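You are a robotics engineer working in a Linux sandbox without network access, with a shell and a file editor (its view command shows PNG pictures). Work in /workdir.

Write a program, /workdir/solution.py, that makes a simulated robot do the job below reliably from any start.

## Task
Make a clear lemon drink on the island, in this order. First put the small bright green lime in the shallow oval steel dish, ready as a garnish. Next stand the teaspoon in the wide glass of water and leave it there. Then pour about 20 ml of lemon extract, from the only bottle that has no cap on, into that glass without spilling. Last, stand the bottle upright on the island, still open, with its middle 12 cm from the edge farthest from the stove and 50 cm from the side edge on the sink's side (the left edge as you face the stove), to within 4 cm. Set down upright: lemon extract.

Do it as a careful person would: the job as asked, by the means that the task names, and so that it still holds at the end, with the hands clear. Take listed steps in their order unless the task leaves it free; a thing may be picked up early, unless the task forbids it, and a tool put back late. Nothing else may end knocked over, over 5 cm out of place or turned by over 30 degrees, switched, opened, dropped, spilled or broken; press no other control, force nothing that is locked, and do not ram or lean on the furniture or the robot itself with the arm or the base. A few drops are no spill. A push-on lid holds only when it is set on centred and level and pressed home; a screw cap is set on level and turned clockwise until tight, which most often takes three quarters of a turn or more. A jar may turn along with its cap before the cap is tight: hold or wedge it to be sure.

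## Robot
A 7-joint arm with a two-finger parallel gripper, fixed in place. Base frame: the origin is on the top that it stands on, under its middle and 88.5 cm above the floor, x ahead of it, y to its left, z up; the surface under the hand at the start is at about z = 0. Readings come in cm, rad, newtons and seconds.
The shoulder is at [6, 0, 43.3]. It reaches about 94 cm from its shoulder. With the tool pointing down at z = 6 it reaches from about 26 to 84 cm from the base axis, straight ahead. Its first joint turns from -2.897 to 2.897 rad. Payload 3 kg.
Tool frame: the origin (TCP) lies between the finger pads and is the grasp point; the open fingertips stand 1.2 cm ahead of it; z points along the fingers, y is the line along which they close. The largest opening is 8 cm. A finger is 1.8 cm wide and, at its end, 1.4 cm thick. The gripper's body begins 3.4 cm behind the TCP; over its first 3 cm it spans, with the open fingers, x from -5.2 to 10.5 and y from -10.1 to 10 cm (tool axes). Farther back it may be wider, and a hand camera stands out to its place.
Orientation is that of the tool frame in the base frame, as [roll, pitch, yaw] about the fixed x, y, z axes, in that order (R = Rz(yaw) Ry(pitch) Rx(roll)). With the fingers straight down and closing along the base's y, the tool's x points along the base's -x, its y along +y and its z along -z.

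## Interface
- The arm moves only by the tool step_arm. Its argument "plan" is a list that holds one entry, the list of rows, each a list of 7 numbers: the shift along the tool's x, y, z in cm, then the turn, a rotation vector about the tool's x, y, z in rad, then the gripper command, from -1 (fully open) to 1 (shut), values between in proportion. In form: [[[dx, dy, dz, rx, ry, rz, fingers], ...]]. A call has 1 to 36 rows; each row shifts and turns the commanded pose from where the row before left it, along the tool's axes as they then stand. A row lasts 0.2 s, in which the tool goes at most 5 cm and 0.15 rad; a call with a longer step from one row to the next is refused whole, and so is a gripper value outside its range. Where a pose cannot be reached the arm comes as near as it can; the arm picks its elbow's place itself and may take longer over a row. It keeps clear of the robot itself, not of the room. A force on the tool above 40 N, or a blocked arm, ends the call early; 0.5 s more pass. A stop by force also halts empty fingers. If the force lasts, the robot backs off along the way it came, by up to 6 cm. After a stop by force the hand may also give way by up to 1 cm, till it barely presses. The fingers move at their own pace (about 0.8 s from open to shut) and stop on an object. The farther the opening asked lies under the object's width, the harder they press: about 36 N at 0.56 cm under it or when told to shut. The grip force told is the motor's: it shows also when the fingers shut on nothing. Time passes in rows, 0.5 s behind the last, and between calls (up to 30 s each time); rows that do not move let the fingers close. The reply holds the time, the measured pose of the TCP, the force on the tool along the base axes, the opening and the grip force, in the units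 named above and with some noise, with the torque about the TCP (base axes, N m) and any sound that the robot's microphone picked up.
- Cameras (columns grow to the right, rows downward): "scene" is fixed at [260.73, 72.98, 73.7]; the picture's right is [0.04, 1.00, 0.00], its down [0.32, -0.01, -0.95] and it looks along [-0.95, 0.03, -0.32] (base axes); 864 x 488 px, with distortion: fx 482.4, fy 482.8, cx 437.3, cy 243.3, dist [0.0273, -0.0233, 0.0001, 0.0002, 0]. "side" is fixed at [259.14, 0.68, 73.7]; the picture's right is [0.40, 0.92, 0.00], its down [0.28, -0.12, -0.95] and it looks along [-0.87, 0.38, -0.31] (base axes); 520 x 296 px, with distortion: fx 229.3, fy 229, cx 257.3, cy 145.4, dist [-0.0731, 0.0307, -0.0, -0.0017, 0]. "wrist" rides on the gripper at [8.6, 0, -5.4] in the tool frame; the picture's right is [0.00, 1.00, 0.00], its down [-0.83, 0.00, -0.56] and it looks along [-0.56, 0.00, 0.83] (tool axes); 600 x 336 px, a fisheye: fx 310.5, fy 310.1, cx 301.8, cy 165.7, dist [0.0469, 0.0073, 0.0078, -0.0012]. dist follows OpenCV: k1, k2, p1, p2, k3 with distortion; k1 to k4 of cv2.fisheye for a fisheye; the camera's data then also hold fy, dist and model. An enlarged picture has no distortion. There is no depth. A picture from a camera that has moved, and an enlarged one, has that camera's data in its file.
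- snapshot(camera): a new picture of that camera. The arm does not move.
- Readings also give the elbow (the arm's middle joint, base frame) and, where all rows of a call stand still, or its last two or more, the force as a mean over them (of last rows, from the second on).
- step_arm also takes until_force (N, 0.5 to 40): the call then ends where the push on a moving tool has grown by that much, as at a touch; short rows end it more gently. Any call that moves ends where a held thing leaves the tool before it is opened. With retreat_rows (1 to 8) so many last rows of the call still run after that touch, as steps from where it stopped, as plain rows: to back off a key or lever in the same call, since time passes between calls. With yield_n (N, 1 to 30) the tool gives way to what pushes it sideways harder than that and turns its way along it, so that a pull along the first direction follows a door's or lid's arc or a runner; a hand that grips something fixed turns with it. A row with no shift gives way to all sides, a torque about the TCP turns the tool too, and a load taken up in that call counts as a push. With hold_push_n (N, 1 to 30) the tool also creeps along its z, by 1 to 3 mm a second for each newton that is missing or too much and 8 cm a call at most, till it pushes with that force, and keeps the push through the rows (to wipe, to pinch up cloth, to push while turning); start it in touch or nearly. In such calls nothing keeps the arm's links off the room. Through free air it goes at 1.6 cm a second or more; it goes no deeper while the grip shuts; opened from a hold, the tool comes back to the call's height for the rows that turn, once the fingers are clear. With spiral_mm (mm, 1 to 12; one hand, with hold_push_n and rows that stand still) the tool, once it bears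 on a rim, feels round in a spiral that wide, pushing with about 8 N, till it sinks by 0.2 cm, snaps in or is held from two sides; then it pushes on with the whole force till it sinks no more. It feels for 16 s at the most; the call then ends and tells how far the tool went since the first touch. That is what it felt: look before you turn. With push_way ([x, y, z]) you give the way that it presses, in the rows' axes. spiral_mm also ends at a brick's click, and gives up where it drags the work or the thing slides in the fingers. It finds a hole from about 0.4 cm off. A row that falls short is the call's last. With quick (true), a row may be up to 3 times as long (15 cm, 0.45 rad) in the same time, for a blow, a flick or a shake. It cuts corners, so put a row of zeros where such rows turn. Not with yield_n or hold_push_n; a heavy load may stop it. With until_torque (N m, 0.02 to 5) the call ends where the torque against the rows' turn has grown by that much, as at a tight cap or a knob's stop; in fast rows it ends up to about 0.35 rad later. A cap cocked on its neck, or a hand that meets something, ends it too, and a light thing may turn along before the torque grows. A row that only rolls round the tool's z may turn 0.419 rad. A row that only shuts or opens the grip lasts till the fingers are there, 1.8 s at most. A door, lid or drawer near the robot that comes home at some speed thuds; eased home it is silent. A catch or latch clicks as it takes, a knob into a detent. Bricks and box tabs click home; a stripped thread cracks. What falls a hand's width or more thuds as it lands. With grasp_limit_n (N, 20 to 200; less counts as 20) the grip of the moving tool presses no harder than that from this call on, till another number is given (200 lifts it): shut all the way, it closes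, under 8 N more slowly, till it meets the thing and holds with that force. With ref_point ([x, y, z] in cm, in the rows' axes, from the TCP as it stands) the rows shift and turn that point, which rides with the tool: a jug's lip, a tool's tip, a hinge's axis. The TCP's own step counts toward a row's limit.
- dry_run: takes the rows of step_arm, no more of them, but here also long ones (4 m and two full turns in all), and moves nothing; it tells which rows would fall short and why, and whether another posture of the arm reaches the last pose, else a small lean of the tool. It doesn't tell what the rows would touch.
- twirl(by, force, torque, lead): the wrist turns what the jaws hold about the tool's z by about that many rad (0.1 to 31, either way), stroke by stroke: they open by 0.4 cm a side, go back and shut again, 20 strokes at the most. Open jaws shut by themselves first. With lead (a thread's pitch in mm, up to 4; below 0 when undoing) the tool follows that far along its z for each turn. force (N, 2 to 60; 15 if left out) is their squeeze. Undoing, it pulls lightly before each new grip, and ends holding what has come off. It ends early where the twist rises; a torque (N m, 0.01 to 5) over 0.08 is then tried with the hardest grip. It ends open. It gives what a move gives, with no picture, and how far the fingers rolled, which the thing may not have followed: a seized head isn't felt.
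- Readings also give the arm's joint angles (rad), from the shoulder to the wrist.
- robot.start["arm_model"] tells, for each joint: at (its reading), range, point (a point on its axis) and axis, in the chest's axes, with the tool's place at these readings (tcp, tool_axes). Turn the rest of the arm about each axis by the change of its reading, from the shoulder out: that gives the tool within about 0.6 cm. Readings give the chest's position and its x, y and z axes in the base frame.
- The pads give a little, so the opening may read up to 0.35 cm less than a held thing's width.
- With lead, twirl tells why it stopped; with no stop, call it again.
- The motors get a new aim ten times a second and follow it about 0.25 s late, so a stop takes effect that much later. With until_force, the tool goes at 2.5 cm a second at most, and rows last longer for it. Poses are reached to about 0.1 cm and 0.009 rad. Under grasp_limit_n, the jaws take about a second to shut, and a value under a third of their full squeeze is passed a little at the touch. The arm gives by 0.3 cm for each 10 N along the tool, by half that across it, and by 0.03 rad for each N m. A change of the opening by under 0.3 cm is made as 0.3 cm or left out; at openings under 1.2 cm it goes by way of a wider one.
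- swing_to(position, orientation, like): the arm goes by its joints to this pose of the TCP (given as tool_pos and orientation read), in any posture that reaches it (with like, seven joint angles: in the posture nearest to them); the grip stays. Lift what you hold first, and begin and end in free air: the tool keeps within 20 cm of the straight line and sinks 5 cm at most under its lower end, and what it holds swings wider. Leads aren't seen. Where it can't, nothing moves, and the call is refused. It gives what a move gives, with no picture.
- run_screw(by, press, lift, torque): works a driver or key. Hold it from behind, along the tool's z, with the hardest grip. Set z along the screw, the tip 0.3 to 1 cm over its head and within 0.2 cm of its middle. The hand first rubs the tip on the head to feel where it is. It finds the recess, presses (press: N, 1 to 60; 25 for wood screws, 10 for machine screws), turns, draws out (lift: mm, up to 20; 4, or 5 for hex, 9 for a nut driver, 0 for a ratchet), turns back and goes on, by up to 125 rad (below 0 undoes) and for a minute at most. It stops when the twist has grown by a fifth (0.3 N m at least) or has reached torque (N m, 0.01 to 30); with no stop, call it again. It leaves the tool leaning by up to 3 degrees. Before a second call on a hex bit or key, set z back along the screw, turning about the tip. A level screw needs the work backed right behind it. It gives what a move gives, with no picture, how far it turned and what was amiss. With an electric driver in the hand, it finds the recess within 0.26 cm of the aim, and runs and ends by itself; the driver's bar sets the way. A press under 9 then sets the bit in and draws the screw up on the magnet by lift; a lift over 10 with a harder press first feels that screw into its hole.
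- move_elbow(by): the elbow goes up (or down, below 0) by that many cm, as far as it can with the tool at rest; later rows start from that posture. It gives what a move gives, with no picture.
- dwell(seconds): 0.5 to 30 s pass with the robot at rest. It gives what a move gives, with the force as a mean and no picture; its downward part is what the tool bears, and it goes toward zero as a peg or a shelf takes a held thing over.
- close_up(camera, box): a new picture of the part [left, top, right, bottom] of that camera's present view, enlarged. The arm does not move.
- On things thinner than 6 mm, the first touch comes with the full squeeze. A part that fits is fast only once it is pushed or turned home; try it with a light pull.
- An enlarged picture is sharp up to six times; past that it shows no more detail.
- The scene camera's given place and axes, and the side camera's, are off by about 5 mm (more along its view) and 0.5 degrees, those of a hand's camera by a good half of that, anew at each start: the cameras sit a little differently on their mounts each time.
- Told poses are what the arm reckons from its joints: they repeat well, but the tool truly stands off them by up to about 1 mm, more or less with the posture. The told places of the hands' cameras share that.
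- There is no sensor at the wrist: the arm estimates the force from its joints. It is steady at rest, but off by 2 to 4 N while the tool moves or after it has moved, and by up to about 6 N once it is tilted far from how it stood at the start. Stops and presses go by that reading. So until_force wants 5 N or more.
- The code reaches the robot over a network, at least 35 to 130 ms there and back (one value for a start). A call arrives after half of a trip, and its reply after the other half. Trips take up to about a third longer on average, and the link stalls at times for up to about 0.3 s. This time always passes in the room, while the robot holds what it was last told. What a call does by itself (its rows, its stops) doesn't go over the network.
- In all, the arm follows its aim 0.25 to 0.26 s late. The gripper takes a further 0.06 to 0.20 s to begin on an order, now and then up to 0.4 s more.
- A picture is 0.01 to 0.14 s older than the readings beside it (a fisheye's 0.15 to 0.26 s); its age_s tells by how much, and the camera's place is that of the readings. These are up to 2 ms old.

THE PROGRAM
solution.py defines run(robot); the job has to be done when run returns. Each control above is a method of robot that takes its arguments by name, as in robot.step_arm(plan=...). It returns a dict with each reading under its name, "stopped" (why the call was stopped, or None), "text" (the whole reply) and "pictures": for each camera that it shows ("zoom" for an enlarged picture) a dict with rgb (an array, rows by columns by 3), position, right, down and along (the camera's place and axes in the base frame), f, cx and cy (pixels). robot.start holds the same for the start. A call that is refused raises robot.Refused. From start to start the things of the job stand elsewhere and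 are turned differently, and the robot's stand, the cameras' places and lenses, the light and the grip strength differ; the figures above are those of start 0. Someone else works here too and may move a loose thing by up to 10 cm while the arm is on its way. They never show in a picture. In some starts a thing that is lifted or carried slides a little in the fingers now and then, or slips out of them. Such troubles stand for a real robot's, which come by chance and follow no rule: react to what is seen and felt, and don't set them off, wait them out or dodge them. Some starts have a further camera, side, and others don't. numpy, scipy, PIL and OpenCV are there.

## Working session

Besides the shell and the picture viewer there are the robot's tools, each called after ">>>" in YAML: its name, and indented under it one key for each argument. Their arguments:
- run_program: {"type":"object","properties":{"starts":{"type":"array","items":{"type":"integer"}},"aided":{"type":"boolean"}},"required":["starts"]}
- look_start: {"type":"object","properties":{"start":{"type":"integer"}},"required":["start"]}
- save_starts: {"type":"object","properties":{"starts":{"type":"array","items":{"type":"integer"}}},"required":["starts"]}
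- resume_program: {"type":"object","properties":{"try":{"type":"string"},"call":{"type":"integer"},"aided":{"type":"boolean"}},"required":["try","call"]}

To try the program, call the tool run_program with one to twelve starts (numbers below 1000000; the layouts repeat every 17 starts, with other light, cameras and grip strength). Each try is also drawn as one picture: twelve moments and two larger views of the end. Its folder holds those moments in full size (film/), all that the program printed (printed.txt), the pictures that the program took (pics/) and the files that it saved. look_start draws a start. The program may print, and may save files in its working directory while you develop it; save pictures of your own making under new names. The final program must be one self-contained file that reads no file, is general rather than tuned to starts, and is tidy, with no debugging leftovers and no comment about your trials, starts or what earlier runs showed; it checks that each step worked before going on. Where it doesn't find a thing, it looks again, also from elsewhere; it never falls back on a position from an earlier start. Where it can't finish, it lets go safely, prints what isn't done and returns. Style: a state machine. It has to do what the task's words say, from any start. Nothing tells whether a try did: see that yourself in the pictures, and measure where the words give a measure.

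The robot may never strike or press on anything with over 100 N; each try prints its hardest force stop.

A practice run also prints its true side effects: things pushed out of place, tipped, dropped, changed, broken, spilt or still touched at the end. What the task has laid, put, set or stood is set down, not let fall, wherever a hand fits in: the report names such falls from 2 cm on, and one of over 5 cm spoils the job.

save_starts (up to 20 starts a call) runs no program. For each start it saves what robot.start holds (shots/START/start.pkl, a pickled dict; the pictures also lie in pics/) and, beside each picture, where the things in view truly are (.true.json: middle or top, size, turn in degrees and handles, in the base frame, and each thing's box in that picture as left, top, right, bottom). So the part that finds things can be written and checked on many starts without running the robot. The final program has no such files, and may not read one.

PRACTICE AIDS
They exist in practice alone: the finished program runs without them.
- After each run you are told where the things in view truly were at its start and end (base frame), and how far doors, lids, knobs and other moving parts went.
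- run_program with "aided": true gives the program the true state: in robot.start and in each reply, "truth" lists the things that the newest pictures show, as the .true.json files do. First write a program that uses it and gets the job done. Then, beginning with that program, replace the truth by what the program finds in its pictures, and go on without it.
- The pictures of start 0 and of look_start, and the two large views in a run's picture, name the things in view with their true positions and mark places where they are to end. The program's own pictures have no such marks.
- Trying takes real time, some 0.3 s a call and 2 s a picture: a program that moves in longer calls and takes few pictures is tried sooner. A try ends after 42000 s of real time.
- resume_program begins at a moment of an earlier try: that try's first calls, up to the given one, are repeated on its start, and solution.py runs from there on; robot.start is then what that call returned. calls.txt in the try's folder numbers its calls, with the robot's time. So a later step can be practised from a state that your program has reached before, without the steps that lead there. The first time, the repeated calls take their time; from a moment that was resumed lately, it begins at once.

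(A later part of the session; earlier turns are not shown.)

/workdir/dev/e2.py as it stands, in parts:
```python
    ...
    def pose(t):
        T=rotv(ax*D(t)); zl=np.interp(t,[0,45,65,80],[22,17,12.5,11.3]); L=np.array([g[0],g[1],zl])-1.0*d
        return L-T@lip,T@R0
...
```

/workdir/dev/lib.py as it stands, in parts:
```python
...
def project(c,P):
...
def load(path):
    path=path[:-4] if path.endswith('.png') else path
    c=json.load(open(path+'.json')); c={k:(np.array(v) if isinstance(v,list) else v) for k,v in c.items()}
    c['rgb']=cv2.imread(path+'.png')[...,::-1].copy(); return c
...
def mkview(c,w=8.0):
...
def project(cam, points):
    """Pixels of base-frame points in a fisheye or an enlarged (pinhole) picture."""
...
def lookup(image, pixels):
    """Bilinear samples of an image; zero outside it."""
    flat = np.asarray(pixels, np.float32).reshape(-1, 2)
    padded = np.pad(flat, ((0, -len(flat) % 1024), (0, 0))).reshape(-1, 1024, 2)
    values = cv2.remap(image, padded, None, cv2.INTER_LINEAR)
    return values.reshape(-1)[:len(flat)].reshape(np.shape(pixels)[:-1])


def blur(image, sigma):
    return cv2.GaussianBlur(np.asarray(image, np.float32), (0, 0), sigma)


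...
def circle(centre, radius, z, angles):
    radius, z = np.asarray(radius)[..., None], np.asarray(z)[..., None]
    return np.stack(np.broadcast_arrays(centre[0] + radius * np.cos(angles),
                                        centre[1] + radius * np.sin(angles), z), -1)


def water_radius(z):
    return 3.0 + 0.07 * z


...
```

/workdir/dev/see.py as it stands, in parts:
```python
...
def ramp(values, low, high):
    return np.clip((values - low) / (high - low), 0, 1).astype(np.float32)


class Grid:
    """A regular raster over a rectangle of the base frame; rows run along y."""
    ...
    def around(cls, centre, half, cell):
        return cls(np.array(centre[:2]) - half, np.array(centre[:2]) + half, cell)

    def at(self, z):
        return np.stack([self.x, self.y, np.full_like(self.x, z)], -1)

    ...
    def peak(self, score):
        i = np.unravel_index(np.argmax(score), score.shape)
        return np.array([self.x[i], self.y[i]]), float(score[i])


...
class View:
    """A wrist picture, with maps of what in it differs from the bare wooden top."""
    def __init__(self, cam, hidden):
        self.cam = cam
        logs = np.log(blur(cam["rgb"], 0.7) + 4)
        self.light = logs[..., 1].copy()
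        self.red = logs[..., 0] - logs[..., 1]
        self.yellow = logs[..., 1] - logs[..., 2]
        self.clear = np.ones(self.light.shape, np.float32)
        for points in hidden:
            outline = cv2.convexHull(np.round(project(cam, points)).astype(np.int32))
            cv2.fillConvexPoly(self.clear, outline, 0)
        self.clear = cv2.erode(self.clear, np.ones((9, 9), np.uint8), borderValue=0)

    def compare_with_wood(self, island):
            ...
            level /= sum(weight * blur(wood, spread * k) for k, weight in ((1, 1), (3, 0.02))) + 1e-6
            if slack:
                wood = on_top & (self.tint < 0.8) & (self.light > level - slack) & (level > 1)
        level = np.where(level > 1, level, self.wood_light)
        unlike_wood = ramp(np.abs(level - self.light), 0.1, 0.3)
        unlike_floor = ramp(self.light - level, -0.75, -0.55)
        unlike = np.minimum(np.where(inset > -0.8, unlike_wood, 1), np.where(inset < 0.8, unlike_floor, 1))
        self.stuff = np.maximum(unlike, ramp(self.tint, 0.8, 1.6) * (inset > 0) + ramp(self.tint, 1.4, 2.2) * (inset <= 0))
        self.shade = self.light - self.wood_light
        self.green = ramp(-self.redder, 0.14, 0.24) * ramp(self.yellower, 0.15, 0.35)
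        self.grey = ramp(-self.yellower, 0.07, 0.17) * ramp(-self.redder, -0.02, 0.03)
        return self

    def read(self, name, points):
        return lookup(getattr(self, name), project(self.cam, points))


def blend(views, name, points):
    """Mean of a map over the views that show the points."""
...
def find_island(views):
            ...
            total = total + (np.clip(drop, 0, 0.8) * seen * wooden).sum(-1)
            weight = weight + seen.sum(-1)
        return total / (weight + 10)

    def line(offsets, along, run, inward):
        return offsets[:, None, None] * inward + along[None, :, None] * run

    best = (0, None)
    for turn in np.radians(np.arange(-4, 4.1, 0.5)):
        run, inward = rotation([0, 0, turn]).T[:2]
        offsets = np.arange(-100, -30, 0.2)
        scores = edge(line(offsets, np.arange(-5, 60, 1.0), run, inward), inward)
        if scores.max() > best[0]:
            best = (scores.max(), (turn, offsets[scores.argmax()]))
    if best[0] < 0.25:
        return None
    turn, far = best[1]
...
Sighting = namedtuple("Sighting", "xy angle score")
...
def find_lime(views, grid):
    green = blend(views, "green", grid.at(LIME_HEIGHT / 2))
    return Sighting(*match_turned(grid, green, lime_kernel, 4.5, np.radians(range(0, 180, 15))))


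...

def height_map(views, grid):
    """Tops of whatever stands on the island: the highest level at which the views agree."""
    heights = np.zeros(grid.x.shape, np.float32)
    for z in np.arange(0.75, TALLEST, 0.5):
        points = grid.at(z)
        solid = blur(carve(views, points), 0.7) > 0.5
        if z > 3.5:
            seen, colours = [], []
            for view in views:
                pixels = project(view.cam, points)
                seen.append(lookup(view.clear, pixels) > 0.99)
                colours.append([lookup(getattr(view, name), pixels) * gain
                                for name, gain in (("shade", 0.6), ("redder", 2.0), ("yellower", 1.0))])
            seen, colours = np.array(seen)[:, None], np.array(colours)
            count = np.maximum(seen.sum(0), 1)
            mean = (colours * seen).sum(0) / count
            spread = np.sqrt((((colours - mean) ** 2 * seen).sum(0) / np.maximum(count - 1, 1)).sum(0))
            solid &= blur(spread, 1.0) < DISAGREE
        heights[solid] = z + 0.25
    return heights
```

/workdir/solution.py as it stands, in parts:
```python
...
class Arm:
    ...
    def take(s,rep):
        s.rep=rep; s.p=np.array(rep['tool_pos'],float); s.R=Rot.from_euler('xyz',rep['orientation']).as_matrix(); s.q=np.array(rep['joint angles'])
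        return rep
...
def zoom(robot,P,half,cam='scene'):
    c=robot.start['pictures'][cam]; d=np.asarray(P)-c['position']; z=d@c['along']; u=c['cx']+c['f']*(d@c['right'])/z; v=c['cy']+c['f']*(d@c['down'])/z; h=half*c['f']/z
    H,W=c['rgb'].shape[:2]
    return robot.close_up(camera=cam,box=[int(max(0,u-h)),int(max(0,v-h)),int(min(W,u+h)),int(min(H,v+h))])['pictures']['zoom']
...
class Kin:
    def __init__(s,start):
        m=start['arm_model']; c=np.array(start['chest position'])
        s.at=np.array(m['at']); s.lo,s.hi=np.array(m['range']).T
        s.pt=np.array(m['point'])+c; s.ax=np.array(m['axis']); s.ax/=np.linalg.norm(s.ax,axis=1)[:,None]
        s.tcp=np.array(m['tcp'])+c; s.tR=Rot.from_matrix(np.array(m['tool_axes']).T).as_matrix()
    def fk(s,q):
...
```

View /workdir/v/m.png

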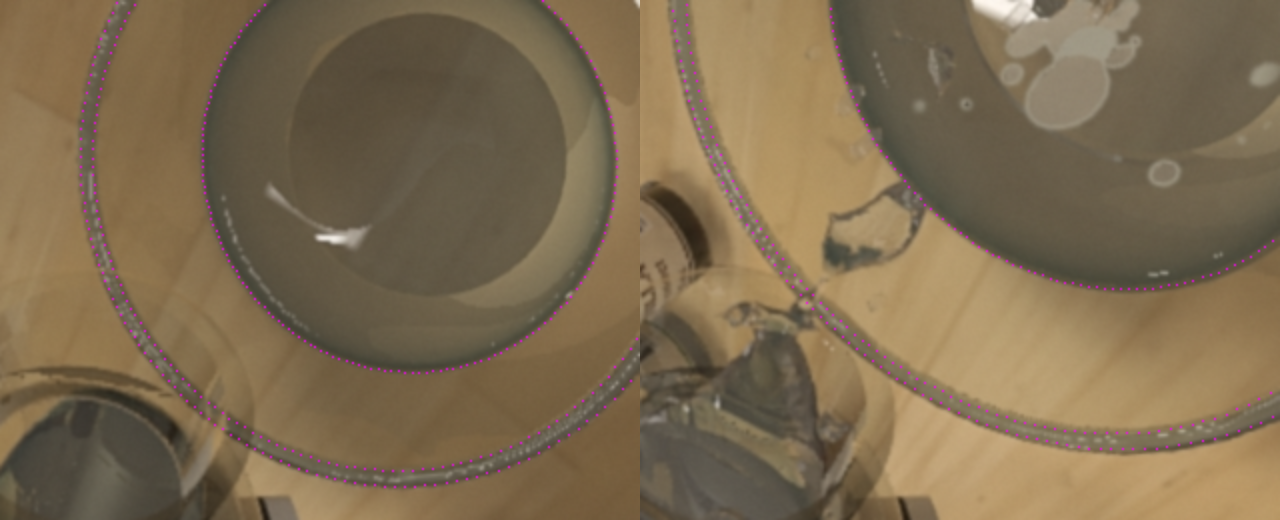

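```bash
cd /workdir; cat > t6.py <<'E'
import sys,glob; sys.path.insert(0,'dev')
from lib import *
R='runs/003_start8/pics/'
hs=np.arange(5.5,7.3,0.005)
for n in (62,71,80,85,89,94,98,103):
    c=load(R+f'{n:03d}_zoom'); l=np.log(blur(c['rgb'],0.7)+4); m=l[...,0]*2-l[...,2]
    o=[]
    for a0 in (-90,-60,90):
        arc=np.radians(np.arange(a0-15,a0+15,1.)); 
        e=(lookup(m,project(c,circle((27.15,-53.9),water_radius(hs)+.06,hs,arc)))-lookup(m,project(c,circle((27.15,-53.9),water_radius(hs)-.06,hs,arc)))).mean(1)
        o.append(round(hs[e.argmax()],3))
    print('scene',n,o)
for n in (68,72,77,81,86,90,95,99):
    c=load(R+f'{n:03d}_wrist'); v=mkview(c,4.6); mark = blur(v.light + 2 * v.red + v.yellow, 1.0); o=[];o2=[]
    for a0 in range(100,260,20):
        arc=np.radians(np.arange(a0-10,a0+10,1.)); C=(27.1,-54.13)
        e=(lookup(mark,project(c,circle(C,water_radius(hs)+.05,hs,arc)))-lookup(mark,project(c,circle(C,water_radius(hs)-.05,hs,arc)))).mean(1); o.append(hs[e.argmax()])
        rs=np.arange(3.3,4.2,.005); f=lambda d:lookup(mark,project(c,circle(C,rs+d,9.09,arc))).mean(1)
        o2.append(rs[(f(.17)+f(-.17)-f(.06)-f(-.06)).argmax()])
    print(n,np.array(o),np.array(o2),c['position'])
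E
python3 t6.py
```

```text
scene 62 [np.float64(6.245), np.float64(6.255), np.float64(6.215)]
scene 71 [np.float64(6.235), np.float64(6.265), np.float64(6.24)]
scene 80 [np.float64(6.235), np.float64(6.265), np.float64(6.24)]
scene 85 [np.float64(6.24), np.float64(6.265), np.float64(6.24)]
scene 89 [np.float64(6.24), np.float64(6.265), np.float64(6.24)]
scene 94 [np.float64(6.405), np.float64(6.4), np.float64(6.56)]
scene 98 [np.float64(6.68), np.float64(6.68), np.float64(6.83)]
scene 103 [np.float64(6.73), np.float64(6.74), np.float64(6.7)]
68 [6.05 6.02 6.01 6.01 5.99 5.99 5.99 6.02] [3.79 3.77 3.77 3.77 3.77 3.79 3.79 3.79] [ 28.52 -55.34  16.51]
72 [6.07 6.05 6.02 5.99 5.97 5.94 5.93 5.91] [3.8  3.76 3.76 3.78 3.74 3.76 3.74 3.74] [ 28.9  -55.38  15.7 ]
77 [6.05 6.04 6.02 6.01 6.   5.98 5.97 5.95] [3.77 3.72 3.79 3.79 3.75 3.78 3.76 3.77] [ 29.19 -55.32  15.24]
81 [5.98 5.99 5.98 5.99 5.99 5.98 5.99 5.98] [3.66 3.67 3.76 3.77 3.76 3.77 3.76 3.78] [ 29.45 -55.39  14.65]
86 [5.99 6.02 6.03 6.04 6.04 6.04 6.03 6.01] [3.67 3.73 3.81 3.82 3.82 3.81 3.79 3.79] [ 29.6  -55.34  14.53]
90 [6.04 6.05 6.03 6.06 6.06 6.1  6.12 6.08] [3.67 3.74 3.77 3.76 3.77 3.75 3.74 3.75] [ 29.75 -55.45  14.32]
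95 [6.5  6.49 6.48 6.45 6.46 6.45 6.44 6.46] [3.94 3.9  3.92 3.88 3.91 3.88 3.82 3.8 ] [ 29.87 -55.39  14.14]
99 [6.72 6.65 6.66 6.67 6.66 6.68 6.7  6.7 ] [3.66 3.72 3.77 3.78 3.74 3.8  3.77 3.76] [ 29.99 -55.52  13.9 ]
```

```bash
cd /workdir
mkdir -p src; cat > src/a_head.py <<'E'
"""Makes a lemon drink: lime into the dish, spoon into the glass, 20 ml of extract, bottle set down.

Everything is found with the wrist camera. Lengths are in cm and angles in rad, in the base frame.
"""
import itertools
import math
from collections import Counter, namedtuple

import cv2
import numpy as np
from scipy import ndimage
from scipy.optimize import minimize
from scipy.spatial.transform import Rotation

# What the task asks for.
DOSE_ML = 20.0
GOAL_FROM_SIDE, GOAL_FROM_FAR, GOAL_TOLERANCE = 50.0, 12.0, 4.0

# Shapes of the things.
LIME_AXES, LIME_HEIGHT = (2.95, 2.4), 4.6
DISH_AXES, DISH_HEIGHT, DISH_FLOOR = (6.7, 4.55), 1.8, 0.25
SPOON_LENGTH = 14.0
GLASS_RADIUS, GLASS_HEIGHT, GLASS_FLOOR = 3.88, 9.2, 0.9
BOTTLE_RADIUS, BOTTLE_SHOULDER, BOTTLE_HEIGHT = 2.4, 7.4, 10.7
NECK_RADIUS, NECK_START = 1.15, 9.05
TALLEST = 12.0

# The hand, in the tool frame.
CAMERA_PLACE = np.array([8.6, 0.0, -5.4])
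CAMERA_AXIS = np.array([-0.56, 0.0, 0.83])
FULL_OPENING = 8.0

UP = np.array([0.0, 0.0, 1.0])


class Trouble(Exception):
    """A step did not go as planned; the message tells how."""


# ---------------------------------------------------------------- geometry

def rotation(vector):
    return Rotation.from_rotvec(vector).as_matrix()


def rotation_vector(matrix):
    return Rotation.from_matrix(matrix).as_rotvec()


def bearing(angle):
    return np.array([math.cos(angle), math.sin(angle), 0.0])


def point(xy, z):
    return np.array([xy[0], xy[1], z], float)


def wrap(angle):
    return (angle + math.pi) % (2 * math.pi) - math.pi


def degrees(start, stop, step):
    return np.radians(np.arange(start, stop, step))


def tool_frame(heading, pitch):
    """Fingers along the heading and pitch below level, closing level, the camera on top."""
    z = bearing(heading) * math.cos(pitch) - UP * math.sin(pitch)
    x = bearing(heading) * math.sin(pitch) + UP * math.cos(pitch)
    return np.column_stack([x, np.cross(z, x), z])


def circle(centre, radius, z, angles):
    radius, z = np.asarray(radius)[..., None], np.asarray(z)[..., None]
    return np.stack(np.broadcast_arrays(centre[0] + radius * np.cos(angles),
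                                        centre[1] + radius * np.sin(angles), z), -1)


def box(low, high):
    return np.array(list(itertools.product(*zip(low, high))), float)


# A straight move to place p and orientation R; twist says which way round the vertical it turns.
Leg = namedtuple("Leg", "p R twist", defaults=(0.0,))


def sweep(start, leg, step, turn, eased=False):
    """Poses along a leg, at most step cm and turn rad apart."""
    rest = rotation_vector(rotation(-leg.twist * UP) @ leg.R @ start.R.T)
    angle = math.hypot(abs(leg.twist) + abs(rest[2]), np.linalg.norm(rest[:2]))
    count = max(np.linalg.norm(leg.p - start.p) / step, angle / turn)
    count = max(1, math.ceil(count * (1.3 if eased else 1)))
    t = np.arange(1, count + 1)[:, None] / count
    if eased:
        t = 0.4 * t + 0.6 * t * t * (3 - 2 * t)
    return start.p + t * (leg.p - start.p), rotation(t * leg.twist * UP) @ rotation(t * rest) @ start.R


def trace(start, legs, step, turn, eased=False):
    parts = [sweep(a, b, step, turn, eased) for a, b in zip([start, *legs], legs)]
    return np.concatenate([p for p, _ in parts]), np.concatenate([r for _, r in parts])


def aimed(R, target, distance):
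    """The tool place from which the camera faces the target at that distance."""
    return target - R @ (CAMERA_PLACE + distance * CAMERA_AXIS)


E
cat > src/b_arm.py <<'E'
# ---------------------------------------------------------------- the arm

class Kinematics:
    """Forward and inverse kinematics for many postures at once."""

    def __init__(self, start):
        model, chest = start["arm_model"], np.array(start["chest position"])
        self.zero = np.array(model["at"])
        self.low, self.high = np.array(model["range"]).T
        self.points = np.array(model["point"]) + chest
        self.axes = np.array(model["axis"]) / np.linalg.norm(model["axis"], axis=1)[:, None]
        self.tcp = np.array(model["tcp"]) + chest
        self.tool = Rotation.from_matrix(np.array(model["tool_axes"]).T).as_matrix()
        self.shoulder = self.points[0]

    def forward(self, q):
        """Tool places and orientations, and each joint's point and axis."""
        R, t = np.tile(np.eye(3), (len(q), 1, 1)), np.zeros((len(q), 3))
        points, axes = [], []
        for j, (origin, axis) in enumerate(zip(self.points, self.axes)):
            points.append(R @ origin + t)
            axes.append(R @ axis)
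            R = R @ rotation((q[:, j, None] - self.zero[j]) * axis)
            t = points[-1] - R @ origin
        return R @ self.tcp + t, R @ self.tool, np.stack(points, 1), np.stack(axes, 1)

    def solve(self, q, p, R, rounds, relax=0.0):
        """Postures near q for the poses, their misses in cm, and their Jacobians."""
        for done in range(rounds + 1):
            tcp, tool, points, axes = self.forward(q)
            error = np.hstack([(p - tcp) / 30, rotation_vector(R @ tool.transpose(0, 2, 1))])
            Jt = np.concatenate([np.cross(axes, tcp[:, None] - points) / 30, axes], 2)
            J = Jt.transpose(0, 2, 1)
            if done == rounds:
                return q, 30 * np.linalg.norm(error, axis=1), J
            inverse = Jt @ np.linalg.inv(J @ Jt + 1e-3 * np.eye(6))
            wish = -relax * ((2 * q - self.low - self.high) / (self.high - self.low)) ** 5
            wish[:, 2] -= 0.5 * relax * q[:, 2]
            step = wish + (inverse @ (error[..., None] - J @ wish[..., None]))[..., 0]
            step *= np.minimum(1, 0.4 / (np.abs(step).max(1, keepdims=True) + 1e-9))
            q = np.clip(q + step, self.low, self.high)

    def strain(self, q, J):
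        """A cost for coming near a joint's limit or a singular posture."""
        margin = np.minimum(q - self.low, self.high - q).min(1)
        agility = np.linalg.svd(J, compute_uv=False)[:, -1]
        return 12 * np.maximum(0.35 - margin, 0) + 25 * np.maximum(0.2 - agility, 0)

    def natural(self, p, R):
        """An easy elbow-up posture for each pose."""
        azimuth = np.arctan2(*(p - self.shoulder).T[1::-1])
        wrists = list(itertools.product((-1.5, 0.0, 1.5), (-2.4, 0.6)))
        seeds = np.array([[a, 0.5, 0, 1.9, q5, 0.9, q7] for a in azimuth for q5, q7 in wrists])
        n = len(wrists)
        q, miss, J = self.solve(seeds, np.repeat(p, n, 0), np.repeat(R, n, 0), 30, relax=0.2)
        cost = 20 * miss + self.strain(q, J) + np.abs(q[:, 2]) + 0.2 * np.abs(q[:, 4])
        return q.reshape(-1, n, 7)[np.arange(len(p)), cost.reshape(-1, n).argmin(1)]


# What the hand holds: its name, and balls (x, y, z, radius) in the tool frame that cover it.
Load = namedtuple("Load", "name balls")


class Arm:
    """Moves the tool and keeps the latest readings."""

    def __init__(self, robot):
        self.robot = robot
        self.kinematics = Kinematics(robot.start)
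        self.grip = -1.0
        self.load = None
        self.note(robot.start)

    def note(self, reply):
        self.pose = Leg(np.array(reply["tool_pos"], float),
                        Rotation.from_euler("xyz", reply["orientation"]).as_matrix())
        self.joints = np.array(reply["joint angles"], float)
        self.opening = reply["opening"]
        self.clock = reply["clock"]
        return reply

    def rows(self, places, frames):
        before = np.concatenate([[self.pose.R], frames[:-1]]).transpose(0, 2, 1)
        shifts = (before @ np.diff(places, axis=0, prepend=[self.pose.p])[..., None])[..., 0]
        return np.column_stack([shifts, rotation_vector(before @ frames),
                                np.full(len(places), self.grip)]).tolist()

    def follow(self, places, frames, **options):
        """Runs through the poses; gives the reason if the robot stops early."""
        for first in range(0, len(places), 36):
            part = slice(first, first + 36)
            reply = self.note(self.robot.step_arm(plan=[self.rows(places[part], frames[part])], **options))
            if reply["stopped"]:
                return reply["stopped"]
            if np.linalg.norm(self.pose.p - places[part][-1]) > 1.0:
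                return "the arm fell short"
        return None

    def move(self, legs, pace=1.0):
        """A move through free air."""
        stopped = self.follow(*trace(self.pose, legs, 4.2 * pace, 0.13 * pace, eased=True))
        if stopped:
            raise Trouble(stopped)

    def feel(self, leg, force):
        """A slow move that ends at a touch; gives how far short of the leg's end it stopped."""
        self.follow(*sweep(self.pose, leg, 0.4, 0.02), until_force=force)
        return float(np.linalg.norm(self.pose.p - leg.p))

    def swing(self, leg, posture):
        angles = Rotation.from_matrix(leg.R).as_euler("xyz")
        reply = self.note(self.robot.swing_to(position=leg.p.tolist(), orientation=angles.tolist(),
                                              like=posture.tolist()))
        if reply["stopped"]:
            raise Trouble(reply["stopped"])

    def reaches(self, legs):
        """Asks the robot whether it can run the legs from where it stands."""
        for coarse in (1, 1.5, 2.5, 4, 8):
            places, frames = trace(self.pose, legs, 6.0 * coarse, 0.25 * coarse)
            if len(places) <= 36:
                break
        return "every row is in reach" in self.robot.dry_run(plan=[self.rows(places, frames)])["text"]

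    def fingers(self, width, **options):
        self.grip = float(np.clip(1 - 2 * width / FULL_OPENING, -1, 1))
        self.note(self.robot.step_arm(plan=[[[0, 0, 0, 0, 0, 0, self.grip]] * 2], **options))

    def wait(self, seconds):
        self.note(self.robot.dwell(seconds=seconds))

    def look(self, settle=0.5):
        """A wrist picture, with the fingers and what they hold masked out."""
        if settle:
            self.wait(settle)
        cam = self.note(self.robot.snapshot(camera="wrist"))["pictures"]["wrist"]
        half = self.opening / 2
        hidden = [box(low, high) * [1, side, 1] for side in (-1, 1) for low, high in (
            ((-1.2, half - 0.2, -1.2), (1.1, half + 1.6, 1.4)), ((-1.3, half + 0.2, -3.4), (1.2, half + 2.8, -0.8)))]
        if self.load:
            shell = Rotation.create_group("I").apply(np.ones(3) / math.sqrt(3))
            hidden += [ball[:3] + ball[3] * shell for ball in self.load.balls]
        return View(cam, [self.pose.p + points @ self.pose.R.T for points in hidden])


E
python3 - <<'E'
s=open('/workdir/dev/see.py').read()
s=s[:s.index('def height_map')]
s=s.replace("        self.shade = self.light - self.wood_light\n","""        self.board = ramp(self.redder, 0.03, 0.08) * ramp(self.redder, 0.6, 0.45) * ramp(self.yellower, 0.25, 0.15)
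""")
s=s.replace("np.radians(np.arange(-4, 4.1, 0.5))","degrees(-4, 4.1, 0.5)").replace("np.radians(range(","degrees((").replace("degrees((0, 180, 15))","degrees(0, 180, 15)").replace("degrees((0, 180, 10))","degrees(0, 180, 10)").replace("degrees((0, 360, 5))","degrees(0, 360, 5)").replace("degrees((-4, 5))","degrees(-4, 5, 1)")
s+='''def edge_evidence(view, curves):
    """How well edges in the view run along curves (..., points, 3), and how much of them shows."""
    if view.edges is None:
        energy = strength = 0
        for image in (view.light, 1.5 * view.yellow):
            dy, dx = np.gradient(blur(image, 1.2))
            energy = energy + (dx + 1j * dy) ** 2
            strength = strength + dx * dx + dy * dy
        energy = energy / (strength + 0.018 ** 2)
        view.edges = [blur(part, 1.0) for part in (energy.real, energy.imag)]
    pixels = project(view.cam, curves)
    along = np.gradient(pixels, axis=-2)
    double = 2 * np.arctan2(along[..., 0], -along[..., 1])
    seen = lookup(view.clear, pixels)
    fit = lookup(view.edges[0], pixels) * np.cos(double) - lookup(view.edges[1], pixels) * np.sin(double)
    return (fit * seen).mean(-1), seen.mean(-1)


def bottle_outline_score(view, places):
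    """How well an upright bottle at each place (..., 3) fits the edges in a view from aside."""
    away = places - view.cam["position"]
    distance = np.linalg.norm(away[..., :2], axis=-1, keepdims=True)
    toward = np.arctan2(-away[..., 1], -away[..., 0])[..., None]

    def curve(radius, z, angle):
        radius, z, angle = np.broadcast_arrays(radius, z, toward + angle)
        return places[..., None, :] + np.stack([radius * np.cos(angle), radius * np.sin(angle), z], -1)

    flank = np.arccos(np.minimum(BOTTLE_RADIUS / np.maximum(distance, 1e-3), 1))
    front = np.linspace(-1.1, 1.1, 12)
    parts = [(1.0, curve(BOTTLE_RADIUS - 0.05, np.linspace(0.6, BOTTLE_SHOULDER, 14), side * flank)) for side in (-1, 1)]
    parts += [(0.3, curve(NECK_RADIUS - 0.08, np.linspace(NECK_START, BOTTLE_HEIGHT, 5), side * flank)) for side in (-1, 1)]
    parts += [(0.4, curve(BOTTLE_RADIUS, z, front)) for z in (0.3, 1.6, 5.8)]
    parts.append((0.5, curve(NECK_RADIUS - 0.1, BOTTLE_HEIGHT, degrees(0, 360, 24))))
    return sum(weight * edge_evidence(view, points)[0] for weight, points in parts) / sum(w for w, _ in parts)


def find_bottle_outline(views, grid):
    def score(raster):
        return np.mean([bottle_outline_score(view, raster.at(0.0)) for view in views], 0)

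    coarse = Grid.around((grid.x.mean(), grid.y.mean()), min(np.ptp(grid.x) / 2, 3.0), 0.12)
    xy, value = coarse.peak(score(coarse))
    return Sighting(xy, 0.0, value)


def handle_line(xy, angle, lean, along):
    """Points of a spoon that leans on the glass's rim towards the angle, counted from the rim."""
    rest = point(xy, GLASS_HEIGHT) + (GLASS_RADIUS - 0.4) * bearing(angle)
    return rest + np.asarray(along)[:, None] * (math.sin(lean) * bearing(angle) + math.cos(lean) * UP)


def find_standing_spoon(views, xy):
    """The handle that sticks out of the glass; the angle is the way it leans."""
    best = Sighting(xy, 0.0, -np.inf)
    for angle, lean in itertools.product(degrees(0, 360, 2), degrees(22, 40, 4)):
        line = handle_line(xy, angle, lean, np.linspace(0.6, 3.2, 10))
        aside = 0.95 * bearing(angle + math.pi / 2)
        on, left, right = blend(views, "stuff", np.array([line, line + aside, line - aside]))
        score = float(np.mean(on - (left + right) / 2))
        if score > best.score:
            best = Sighting(xy, angle, score)
    return best


def water_radius(z):
    return 3.0 + 0.07 * z


Reading = namedtuple("Reading", "rim level")


def read_glass(view, xy):
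    """From close above: fits the rim, then the water's edge below it. None if either is unclear."""
    angles = degrees(0, 360, 2)
    mark = blur(view.light + 2 * view.red + view.yellow, 1.0)
    rim_height = GLASS_HEIGHT - 0.11

    def shown(middle, radius, z):
        return angles[view.read("clear", circle(middle, [radius - 0.3, radius + 0.3], z, angles)).min(0) > 0.99]

    def rim_score(middle):
        radii = GLASS_RADIUS - 0.115 + np.array([-0.19, -0.07, 0, 0.07, 0.19])
        band = lookup(mark, project(view.cam, circle(middle, radii, middle[2], arc)))
        return np.tanh(((band[0] + band[4]) / 2 - band[1:4].mean(0)) / 0.5).mean()

    rim = point(xy, rim_height)
    arc = shown(rim, GLASS_RADIUS, rim_height)
    if len(arc) < 25:
        return None
    shifts = np.arange(-0.8, 0.81, 0.1)
    rim = max((rim + [dx, dy, 0] for dx in shifts for dy in shifts), key=rim_score)
    fit = minimize(lambda middle: -rim_score(middle), rim, method="Nelder-Mead",
                   options={"initial_simplex": rim + 0.12 * np.eye(4, 3, -1), "xatol": 0.003, "fatol": 1e-4})
    rim = fit.x
    levels = np.arange(3.5, 8.3, 0.01)
    arc = shown(rim, water_radius(6.3), 6.3)
    if -fit.fun < 0.15 or len(arc) < 25:
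        return None
    inner, outer = (lookup(mark, project(view.cam, circle(rim, water_radius(levels) + side,
                                                          levels + rim[2] - rim_height, arc)))
                    for side in (-0.05, 0.05))
    edge = np.clip(outer - inner, -0.2, 0.5).mean(1)
    if edge.max() < 0.12:
        return None
    weights = np.maximum(edge - 0.8 * edge.max(), 0) * (np.abs(levels - levels[edge.argmax()]) < 0.2)
    return Reading(rim, float(np.average(levels, weights=weights)))


def height_map(views, grid, known):
    """Tops of the other things on the island, from their outlines. Known ones are left out."""
    masks = []
    for view in views:
        mask = view.clear.copy()
        for x, y, radius, top in known:
            shell = circle((x, y), radius + 0.5, [0.0, top], degrees(0, 360, 30)).reshape(-1, 3)
            if ((shell - view.cam["position"]) @ view.cam["along"]).min() > 0:
                cv2.fillConvexPoly(mask, cv2.convexHull(np.round(project(view.cam, shell)).astype(np.int32)), 0)
        masks.append(mask)
    heights = np.zeros(grid.x.shape, np.float32)
    for z in np.arange(0.75, TALLEST, 0.5):
        least, count = np.ones_like(heights), 0
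        for view, mask in zip(views, masks):
            pixels = project(view.cam, grid.at(z))
            seen = lookup(mask, pixels) > 0.99
            solid = lookup(view.stuff, pixels) * (1 - (z > 3.0) * lookup(view.board, pixels))
            least = np.where(seen, np.minimum(least, solid), least)
            count = count + seen
        heights[blur(least * (count >= 2), 0.7) > 0.5] = z + 0.25
    return heights


'''
s=s.replace("        self.cam = cam\n","        self.cam = cam\n        self.edges = None\n")
s=s.replace("double = 2 * np.arctan2(along[..., 0], -along[..., 1])","double = 2 * np.arctan2(along[..., 1], along[..., 0])").replace("fit = lookup(view.edges[0], pixels) * np.cos(double) - lookup","fit = -lookup(view.edges[0], pixels) * np.cos(double) - lookup")
open('/workdir/src/c_see.py','w').write(s)
E
cat > src/d_plan.py <<'E'
# ---------------------------------------------------------------- keeping clear

HAND_BALLS = np.array(
    [(0, y, -5.5, 2.15) for y in np.linspace(-8.2, 8.2, 11)]
    + [(0, y, -8.0, 3.0) for y in np.linspace(-7.4, 7.4, 7)]
    + [(x, y, -4.4, 1.0) for x in (-1, 1) for y in (-9.3, 9.3)]
    + [(0, 0, z, 4.9) for z in (-14, -17.5, -21, -25)]
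    + [(-3.5, 0, -6.0, 2.1), (-3.5, 0, -8.0, 2.1), (8.9, 0, -5.7, 2.4), (6.0, 0, -8.0, 1.3),
       (-4.2, -4.2, -13.0, 3.0), (0, 8.0, -11.5, 2.0)])


def finger_balls(opening):
    return np.array([(0, side * (opening / 2 + out), z, radius) for side in (-1, 1)
                     for out, z, radius in ((0.7, 0.3, 0.95), (1.3, -1.2, 1.1), (1.7, -2.6, 1.2))])


class World:
    """Where the things of the job are, and how far any point is from what stands on the island."""

    def __init__(self):
        self.things = {}
        self.field = None

    def cylinders(self, name):
        """Upright cylinders (x, y, radius, top) that cover a thing."""
        xy, angle, _ = self.things[name]
        along = bearing(angle)[:2]
        if name == "lime":
            return [(*xy, 2.7, LIME_HEIGHT + DISH_FLOOR)]
        if name == "dish":
            return [(*(xy + k * along), radius, DISH_HEIGHT) for k, radius in ((-3, 3.7), (0, 4.55), (3, 3.7))]
        if name == "spoon":
            return [(*(xy + k * along), 1.5 if k > 3 else 0.8, 1.4) for k in np.linspace(-6.2, 5.6, 9)]
        if name == "standing spoon":
            xy = self.things["glass"].xy
            return [(x, y, 0.7, z + 0.5) for x, y, z in handle_line(xy, angle, 0.55, np.linspace(-1, 4.2, 5))]
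        if name == "glass":
            return [(*xy, GLASS_RADIUS, GLASS_HEIGHT)]
        return [(*xy, BOTTLE_RADIUS, BOTTLE_SHOULDER + 0.5), (*xy, NECK_RADIUS + 0.1, BOTTLE_HEIGHT)]

    def map(self, views, grid):
        self.grid = grid
        self.heights = height_map(views, grid, [c for name in self.things for c in self.cylinders(name)])
        levels = np.arange(0, 32, grid.cell)[:, None, None]
        free = levels >= np.pad(self.heights, 1)
        self.field = ndimage.distance_transform_edt(free, sampling=grid.cell).astype(np.float32) - grid.cell / 2

    def distance(self, points, ignore=()):
        if self.field is None:
            return points[..., 2] - TALLEST
        cells = np.stack([points[..., 2], points[..., 1] - self.grid.low[1], points[..., 0] - self.grid.low[0]])
        cells = cells / self.grid.cell + np.reshape([0, 1, 1], (3,) + (1,) * (points.ndim - 1))
        inside = np.clip(cells.T, 0, np.array(self.field.shape) - 1).T
        nearest = np.hypot(ndimage.map_coordinates(self.field, inside, order=1),
                           np.linalg.norm(cells - inside, axis=0) * self.grid.cell)
        nearest[ndimage.map_coordinates(self.field, inside, order=0) < 0] = -0.5
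        for name in set(self.things) - set(ignore):
            for x, y, radius, top in self.cylinders(name):
                out, over = np.hypot(points[..., 0] - x, points[..., 1] - y) - radius, points[..., 2] - top
                gap = np.hypot(np.maximum(out, 0), np.maximum(over, 0)) + np.minimum(np.maximum(out, over), 0)
                nearest = np.minimum(nearest, gap)
        return nearest


# One way to do a step: what it costs as such, its legs, and what the step needs to know of it.
Option = namedtuple("Option", "cost legs detail", defaults=(None,))
Plan = namedtuple("Plan", "cost legs detail posture gap")


class Planner:
    """Picks among options the one that the arm runs easily and with room to spare."""

    BATCH = 40

    def __init__(self, arm, world):
        self.arm, self.world = arm, world

    @staticmethod
    def crowding(gap):
        return 0.5 * np.maximum(3.0 - gap, 0) + 4 * np.maximum(1.5 - gap, 0) + 20 * np.maximum(0.6 - gap, 0)

    def hand_gap(self, places, frames, opening, target, receiver):
        """Least room round the hand. It may touch the target; what it holds may near the receiver."""
        def gap(balls, ignore):
            centres = places[:, None] + balls[:, :3] @ frames.transpose(0, 2, 1)
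            return self.world.distance(centres, ignore) - balls[:, 3], centres[..., 2] - balls[:, 3]

        room, height = gap(HAND_BALLS, [target])
        gaps = [room.min(), height.min() + 0.8]
        low = [name for name in ("dish", "spoon") if name == receiver]
        gaps.append(gap(finger_balls(opening), [target, *low])[0].min() + 0.5)
        if self.arm.load:
            gaps.append(gap(self.arm.load.balls, [target, receiver])[0].min() + 0.5)
        return min(gaps)

    def arm_cost(self, paths, swung):
        """Follows the paths with the arm's model; gives their costs and first postures."""
        model = self.arm.kinematics
        longest = max(len(places) for places, _ in paths)
        places, frames = (np.array([part[np.minimum(np.arange(longest), len(part) - 1)] for part in parts])
                          for parts in zip(*paths))
        first = model.natural(places[:, 0], frames[:, 0]) if swung else np.tile(self.arm.joints, (len(paths), 1))
        q, strain, miss, gap = first, 0, 0, np.inf
        for k in range(longest):
            q, missed, J = model.solve(q, places[:, k], frames[:, k], 3, relax=0.02)
            _, _, points, axes = model.forward(q)
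            elbow, wrist, aside = points[:, 3], points[:, 5], axes[:, 5]
            centres = np.stack([wrist, wrist + 7 * aside, 0.7 * wrist + 0.3 * elbow + 6 * aside,
                                0.4 * wrist + 0.6 * elbow, elbow], 1)
            room = np.minimum(self.world.distance(centres), centres[..., 2]) - [6, 5.5, 5, 6.5, 9]
            strain, miss = np.maximum(strain, model.strain(q, J)), np.maximum(miss, missed)
            gap = np.minimum(gap, room.min(1) - 1.0)
        return np.where(miss < 0.4, strain + self.crowding(gap), np.inf), first

    def rank(self, options, target=None, receiver=None, opening=None, swung=False):
        """The best few plans. If swung, the arm is free to take any posture at the first leg's end."""
        options = sorted(options, key=lambda option: option.cost)
        opening = self.arm.opening if opening is None else opening
        plans, waiting = [], []
        while True:
            best = plans[0].cost if plans else np.inf
            for option in options[:4 * self.BATCH]:
                if option.cost < best:
                    start = option.legs[0] if swung else self.arm.pose
                    gap = self.hand_gap(*trace(start, option.legs, 1.5, 0.12), opening, target, receiver)
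                    if gap > -0.5:
                        waiting.append((option.cost + self.crowding(gap), gap, start, option))
            del options[:4 * self.BATCH]
            waiting = sorted((entry for entry in waiting if entry[0] < best), key=lambda entry: entry[0])
            if not waiting and not (options and options[0].cost < best):
                return plans[:6]
            batch, waiting = waiting[:self.BATCH], waiting[self.BATCH:]
            if batch:
                costs, postures = self.arm_cost([trace(start, option.legs, 5.0, 0.25)
                                                 for _, _, start, option in batch], swung)
                plans += [Plan(cost + extra, option.legs, option.detail, posture, gap)
                          for (cost, gap, _, option), extra, posture in zip(batch, costs, postures) if extra < np.inf]
                plans.sort(key=lambda plan: plan.cost)

    def choose(self, options, what, **context):
        """The best plan that the robot, too, finds in reach from where it stands."""
        for plan in self.rank(options, **context):
            if self.arm.reaches(plan.legs):
                return plan
        raise Trouble(f"no clear way to {what}")


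E
cat > build.sh <<'E'
#!/bin/bash
cd /workdir; cat src/a_head.py src/b_arm.py src/c_see.py src/d_plan.py src/e_job.py > solution.py
cp solution.py dev/sol.py
if [ -n "$1" ]; then cat src/z_debug.py >> solution.py; fi
if [ -n "$2" ]; then cat $2 >> solution.py; fi
python3 -m py_compile solution.py
E
chmod +x build.sh
```

```text
(no output)
```

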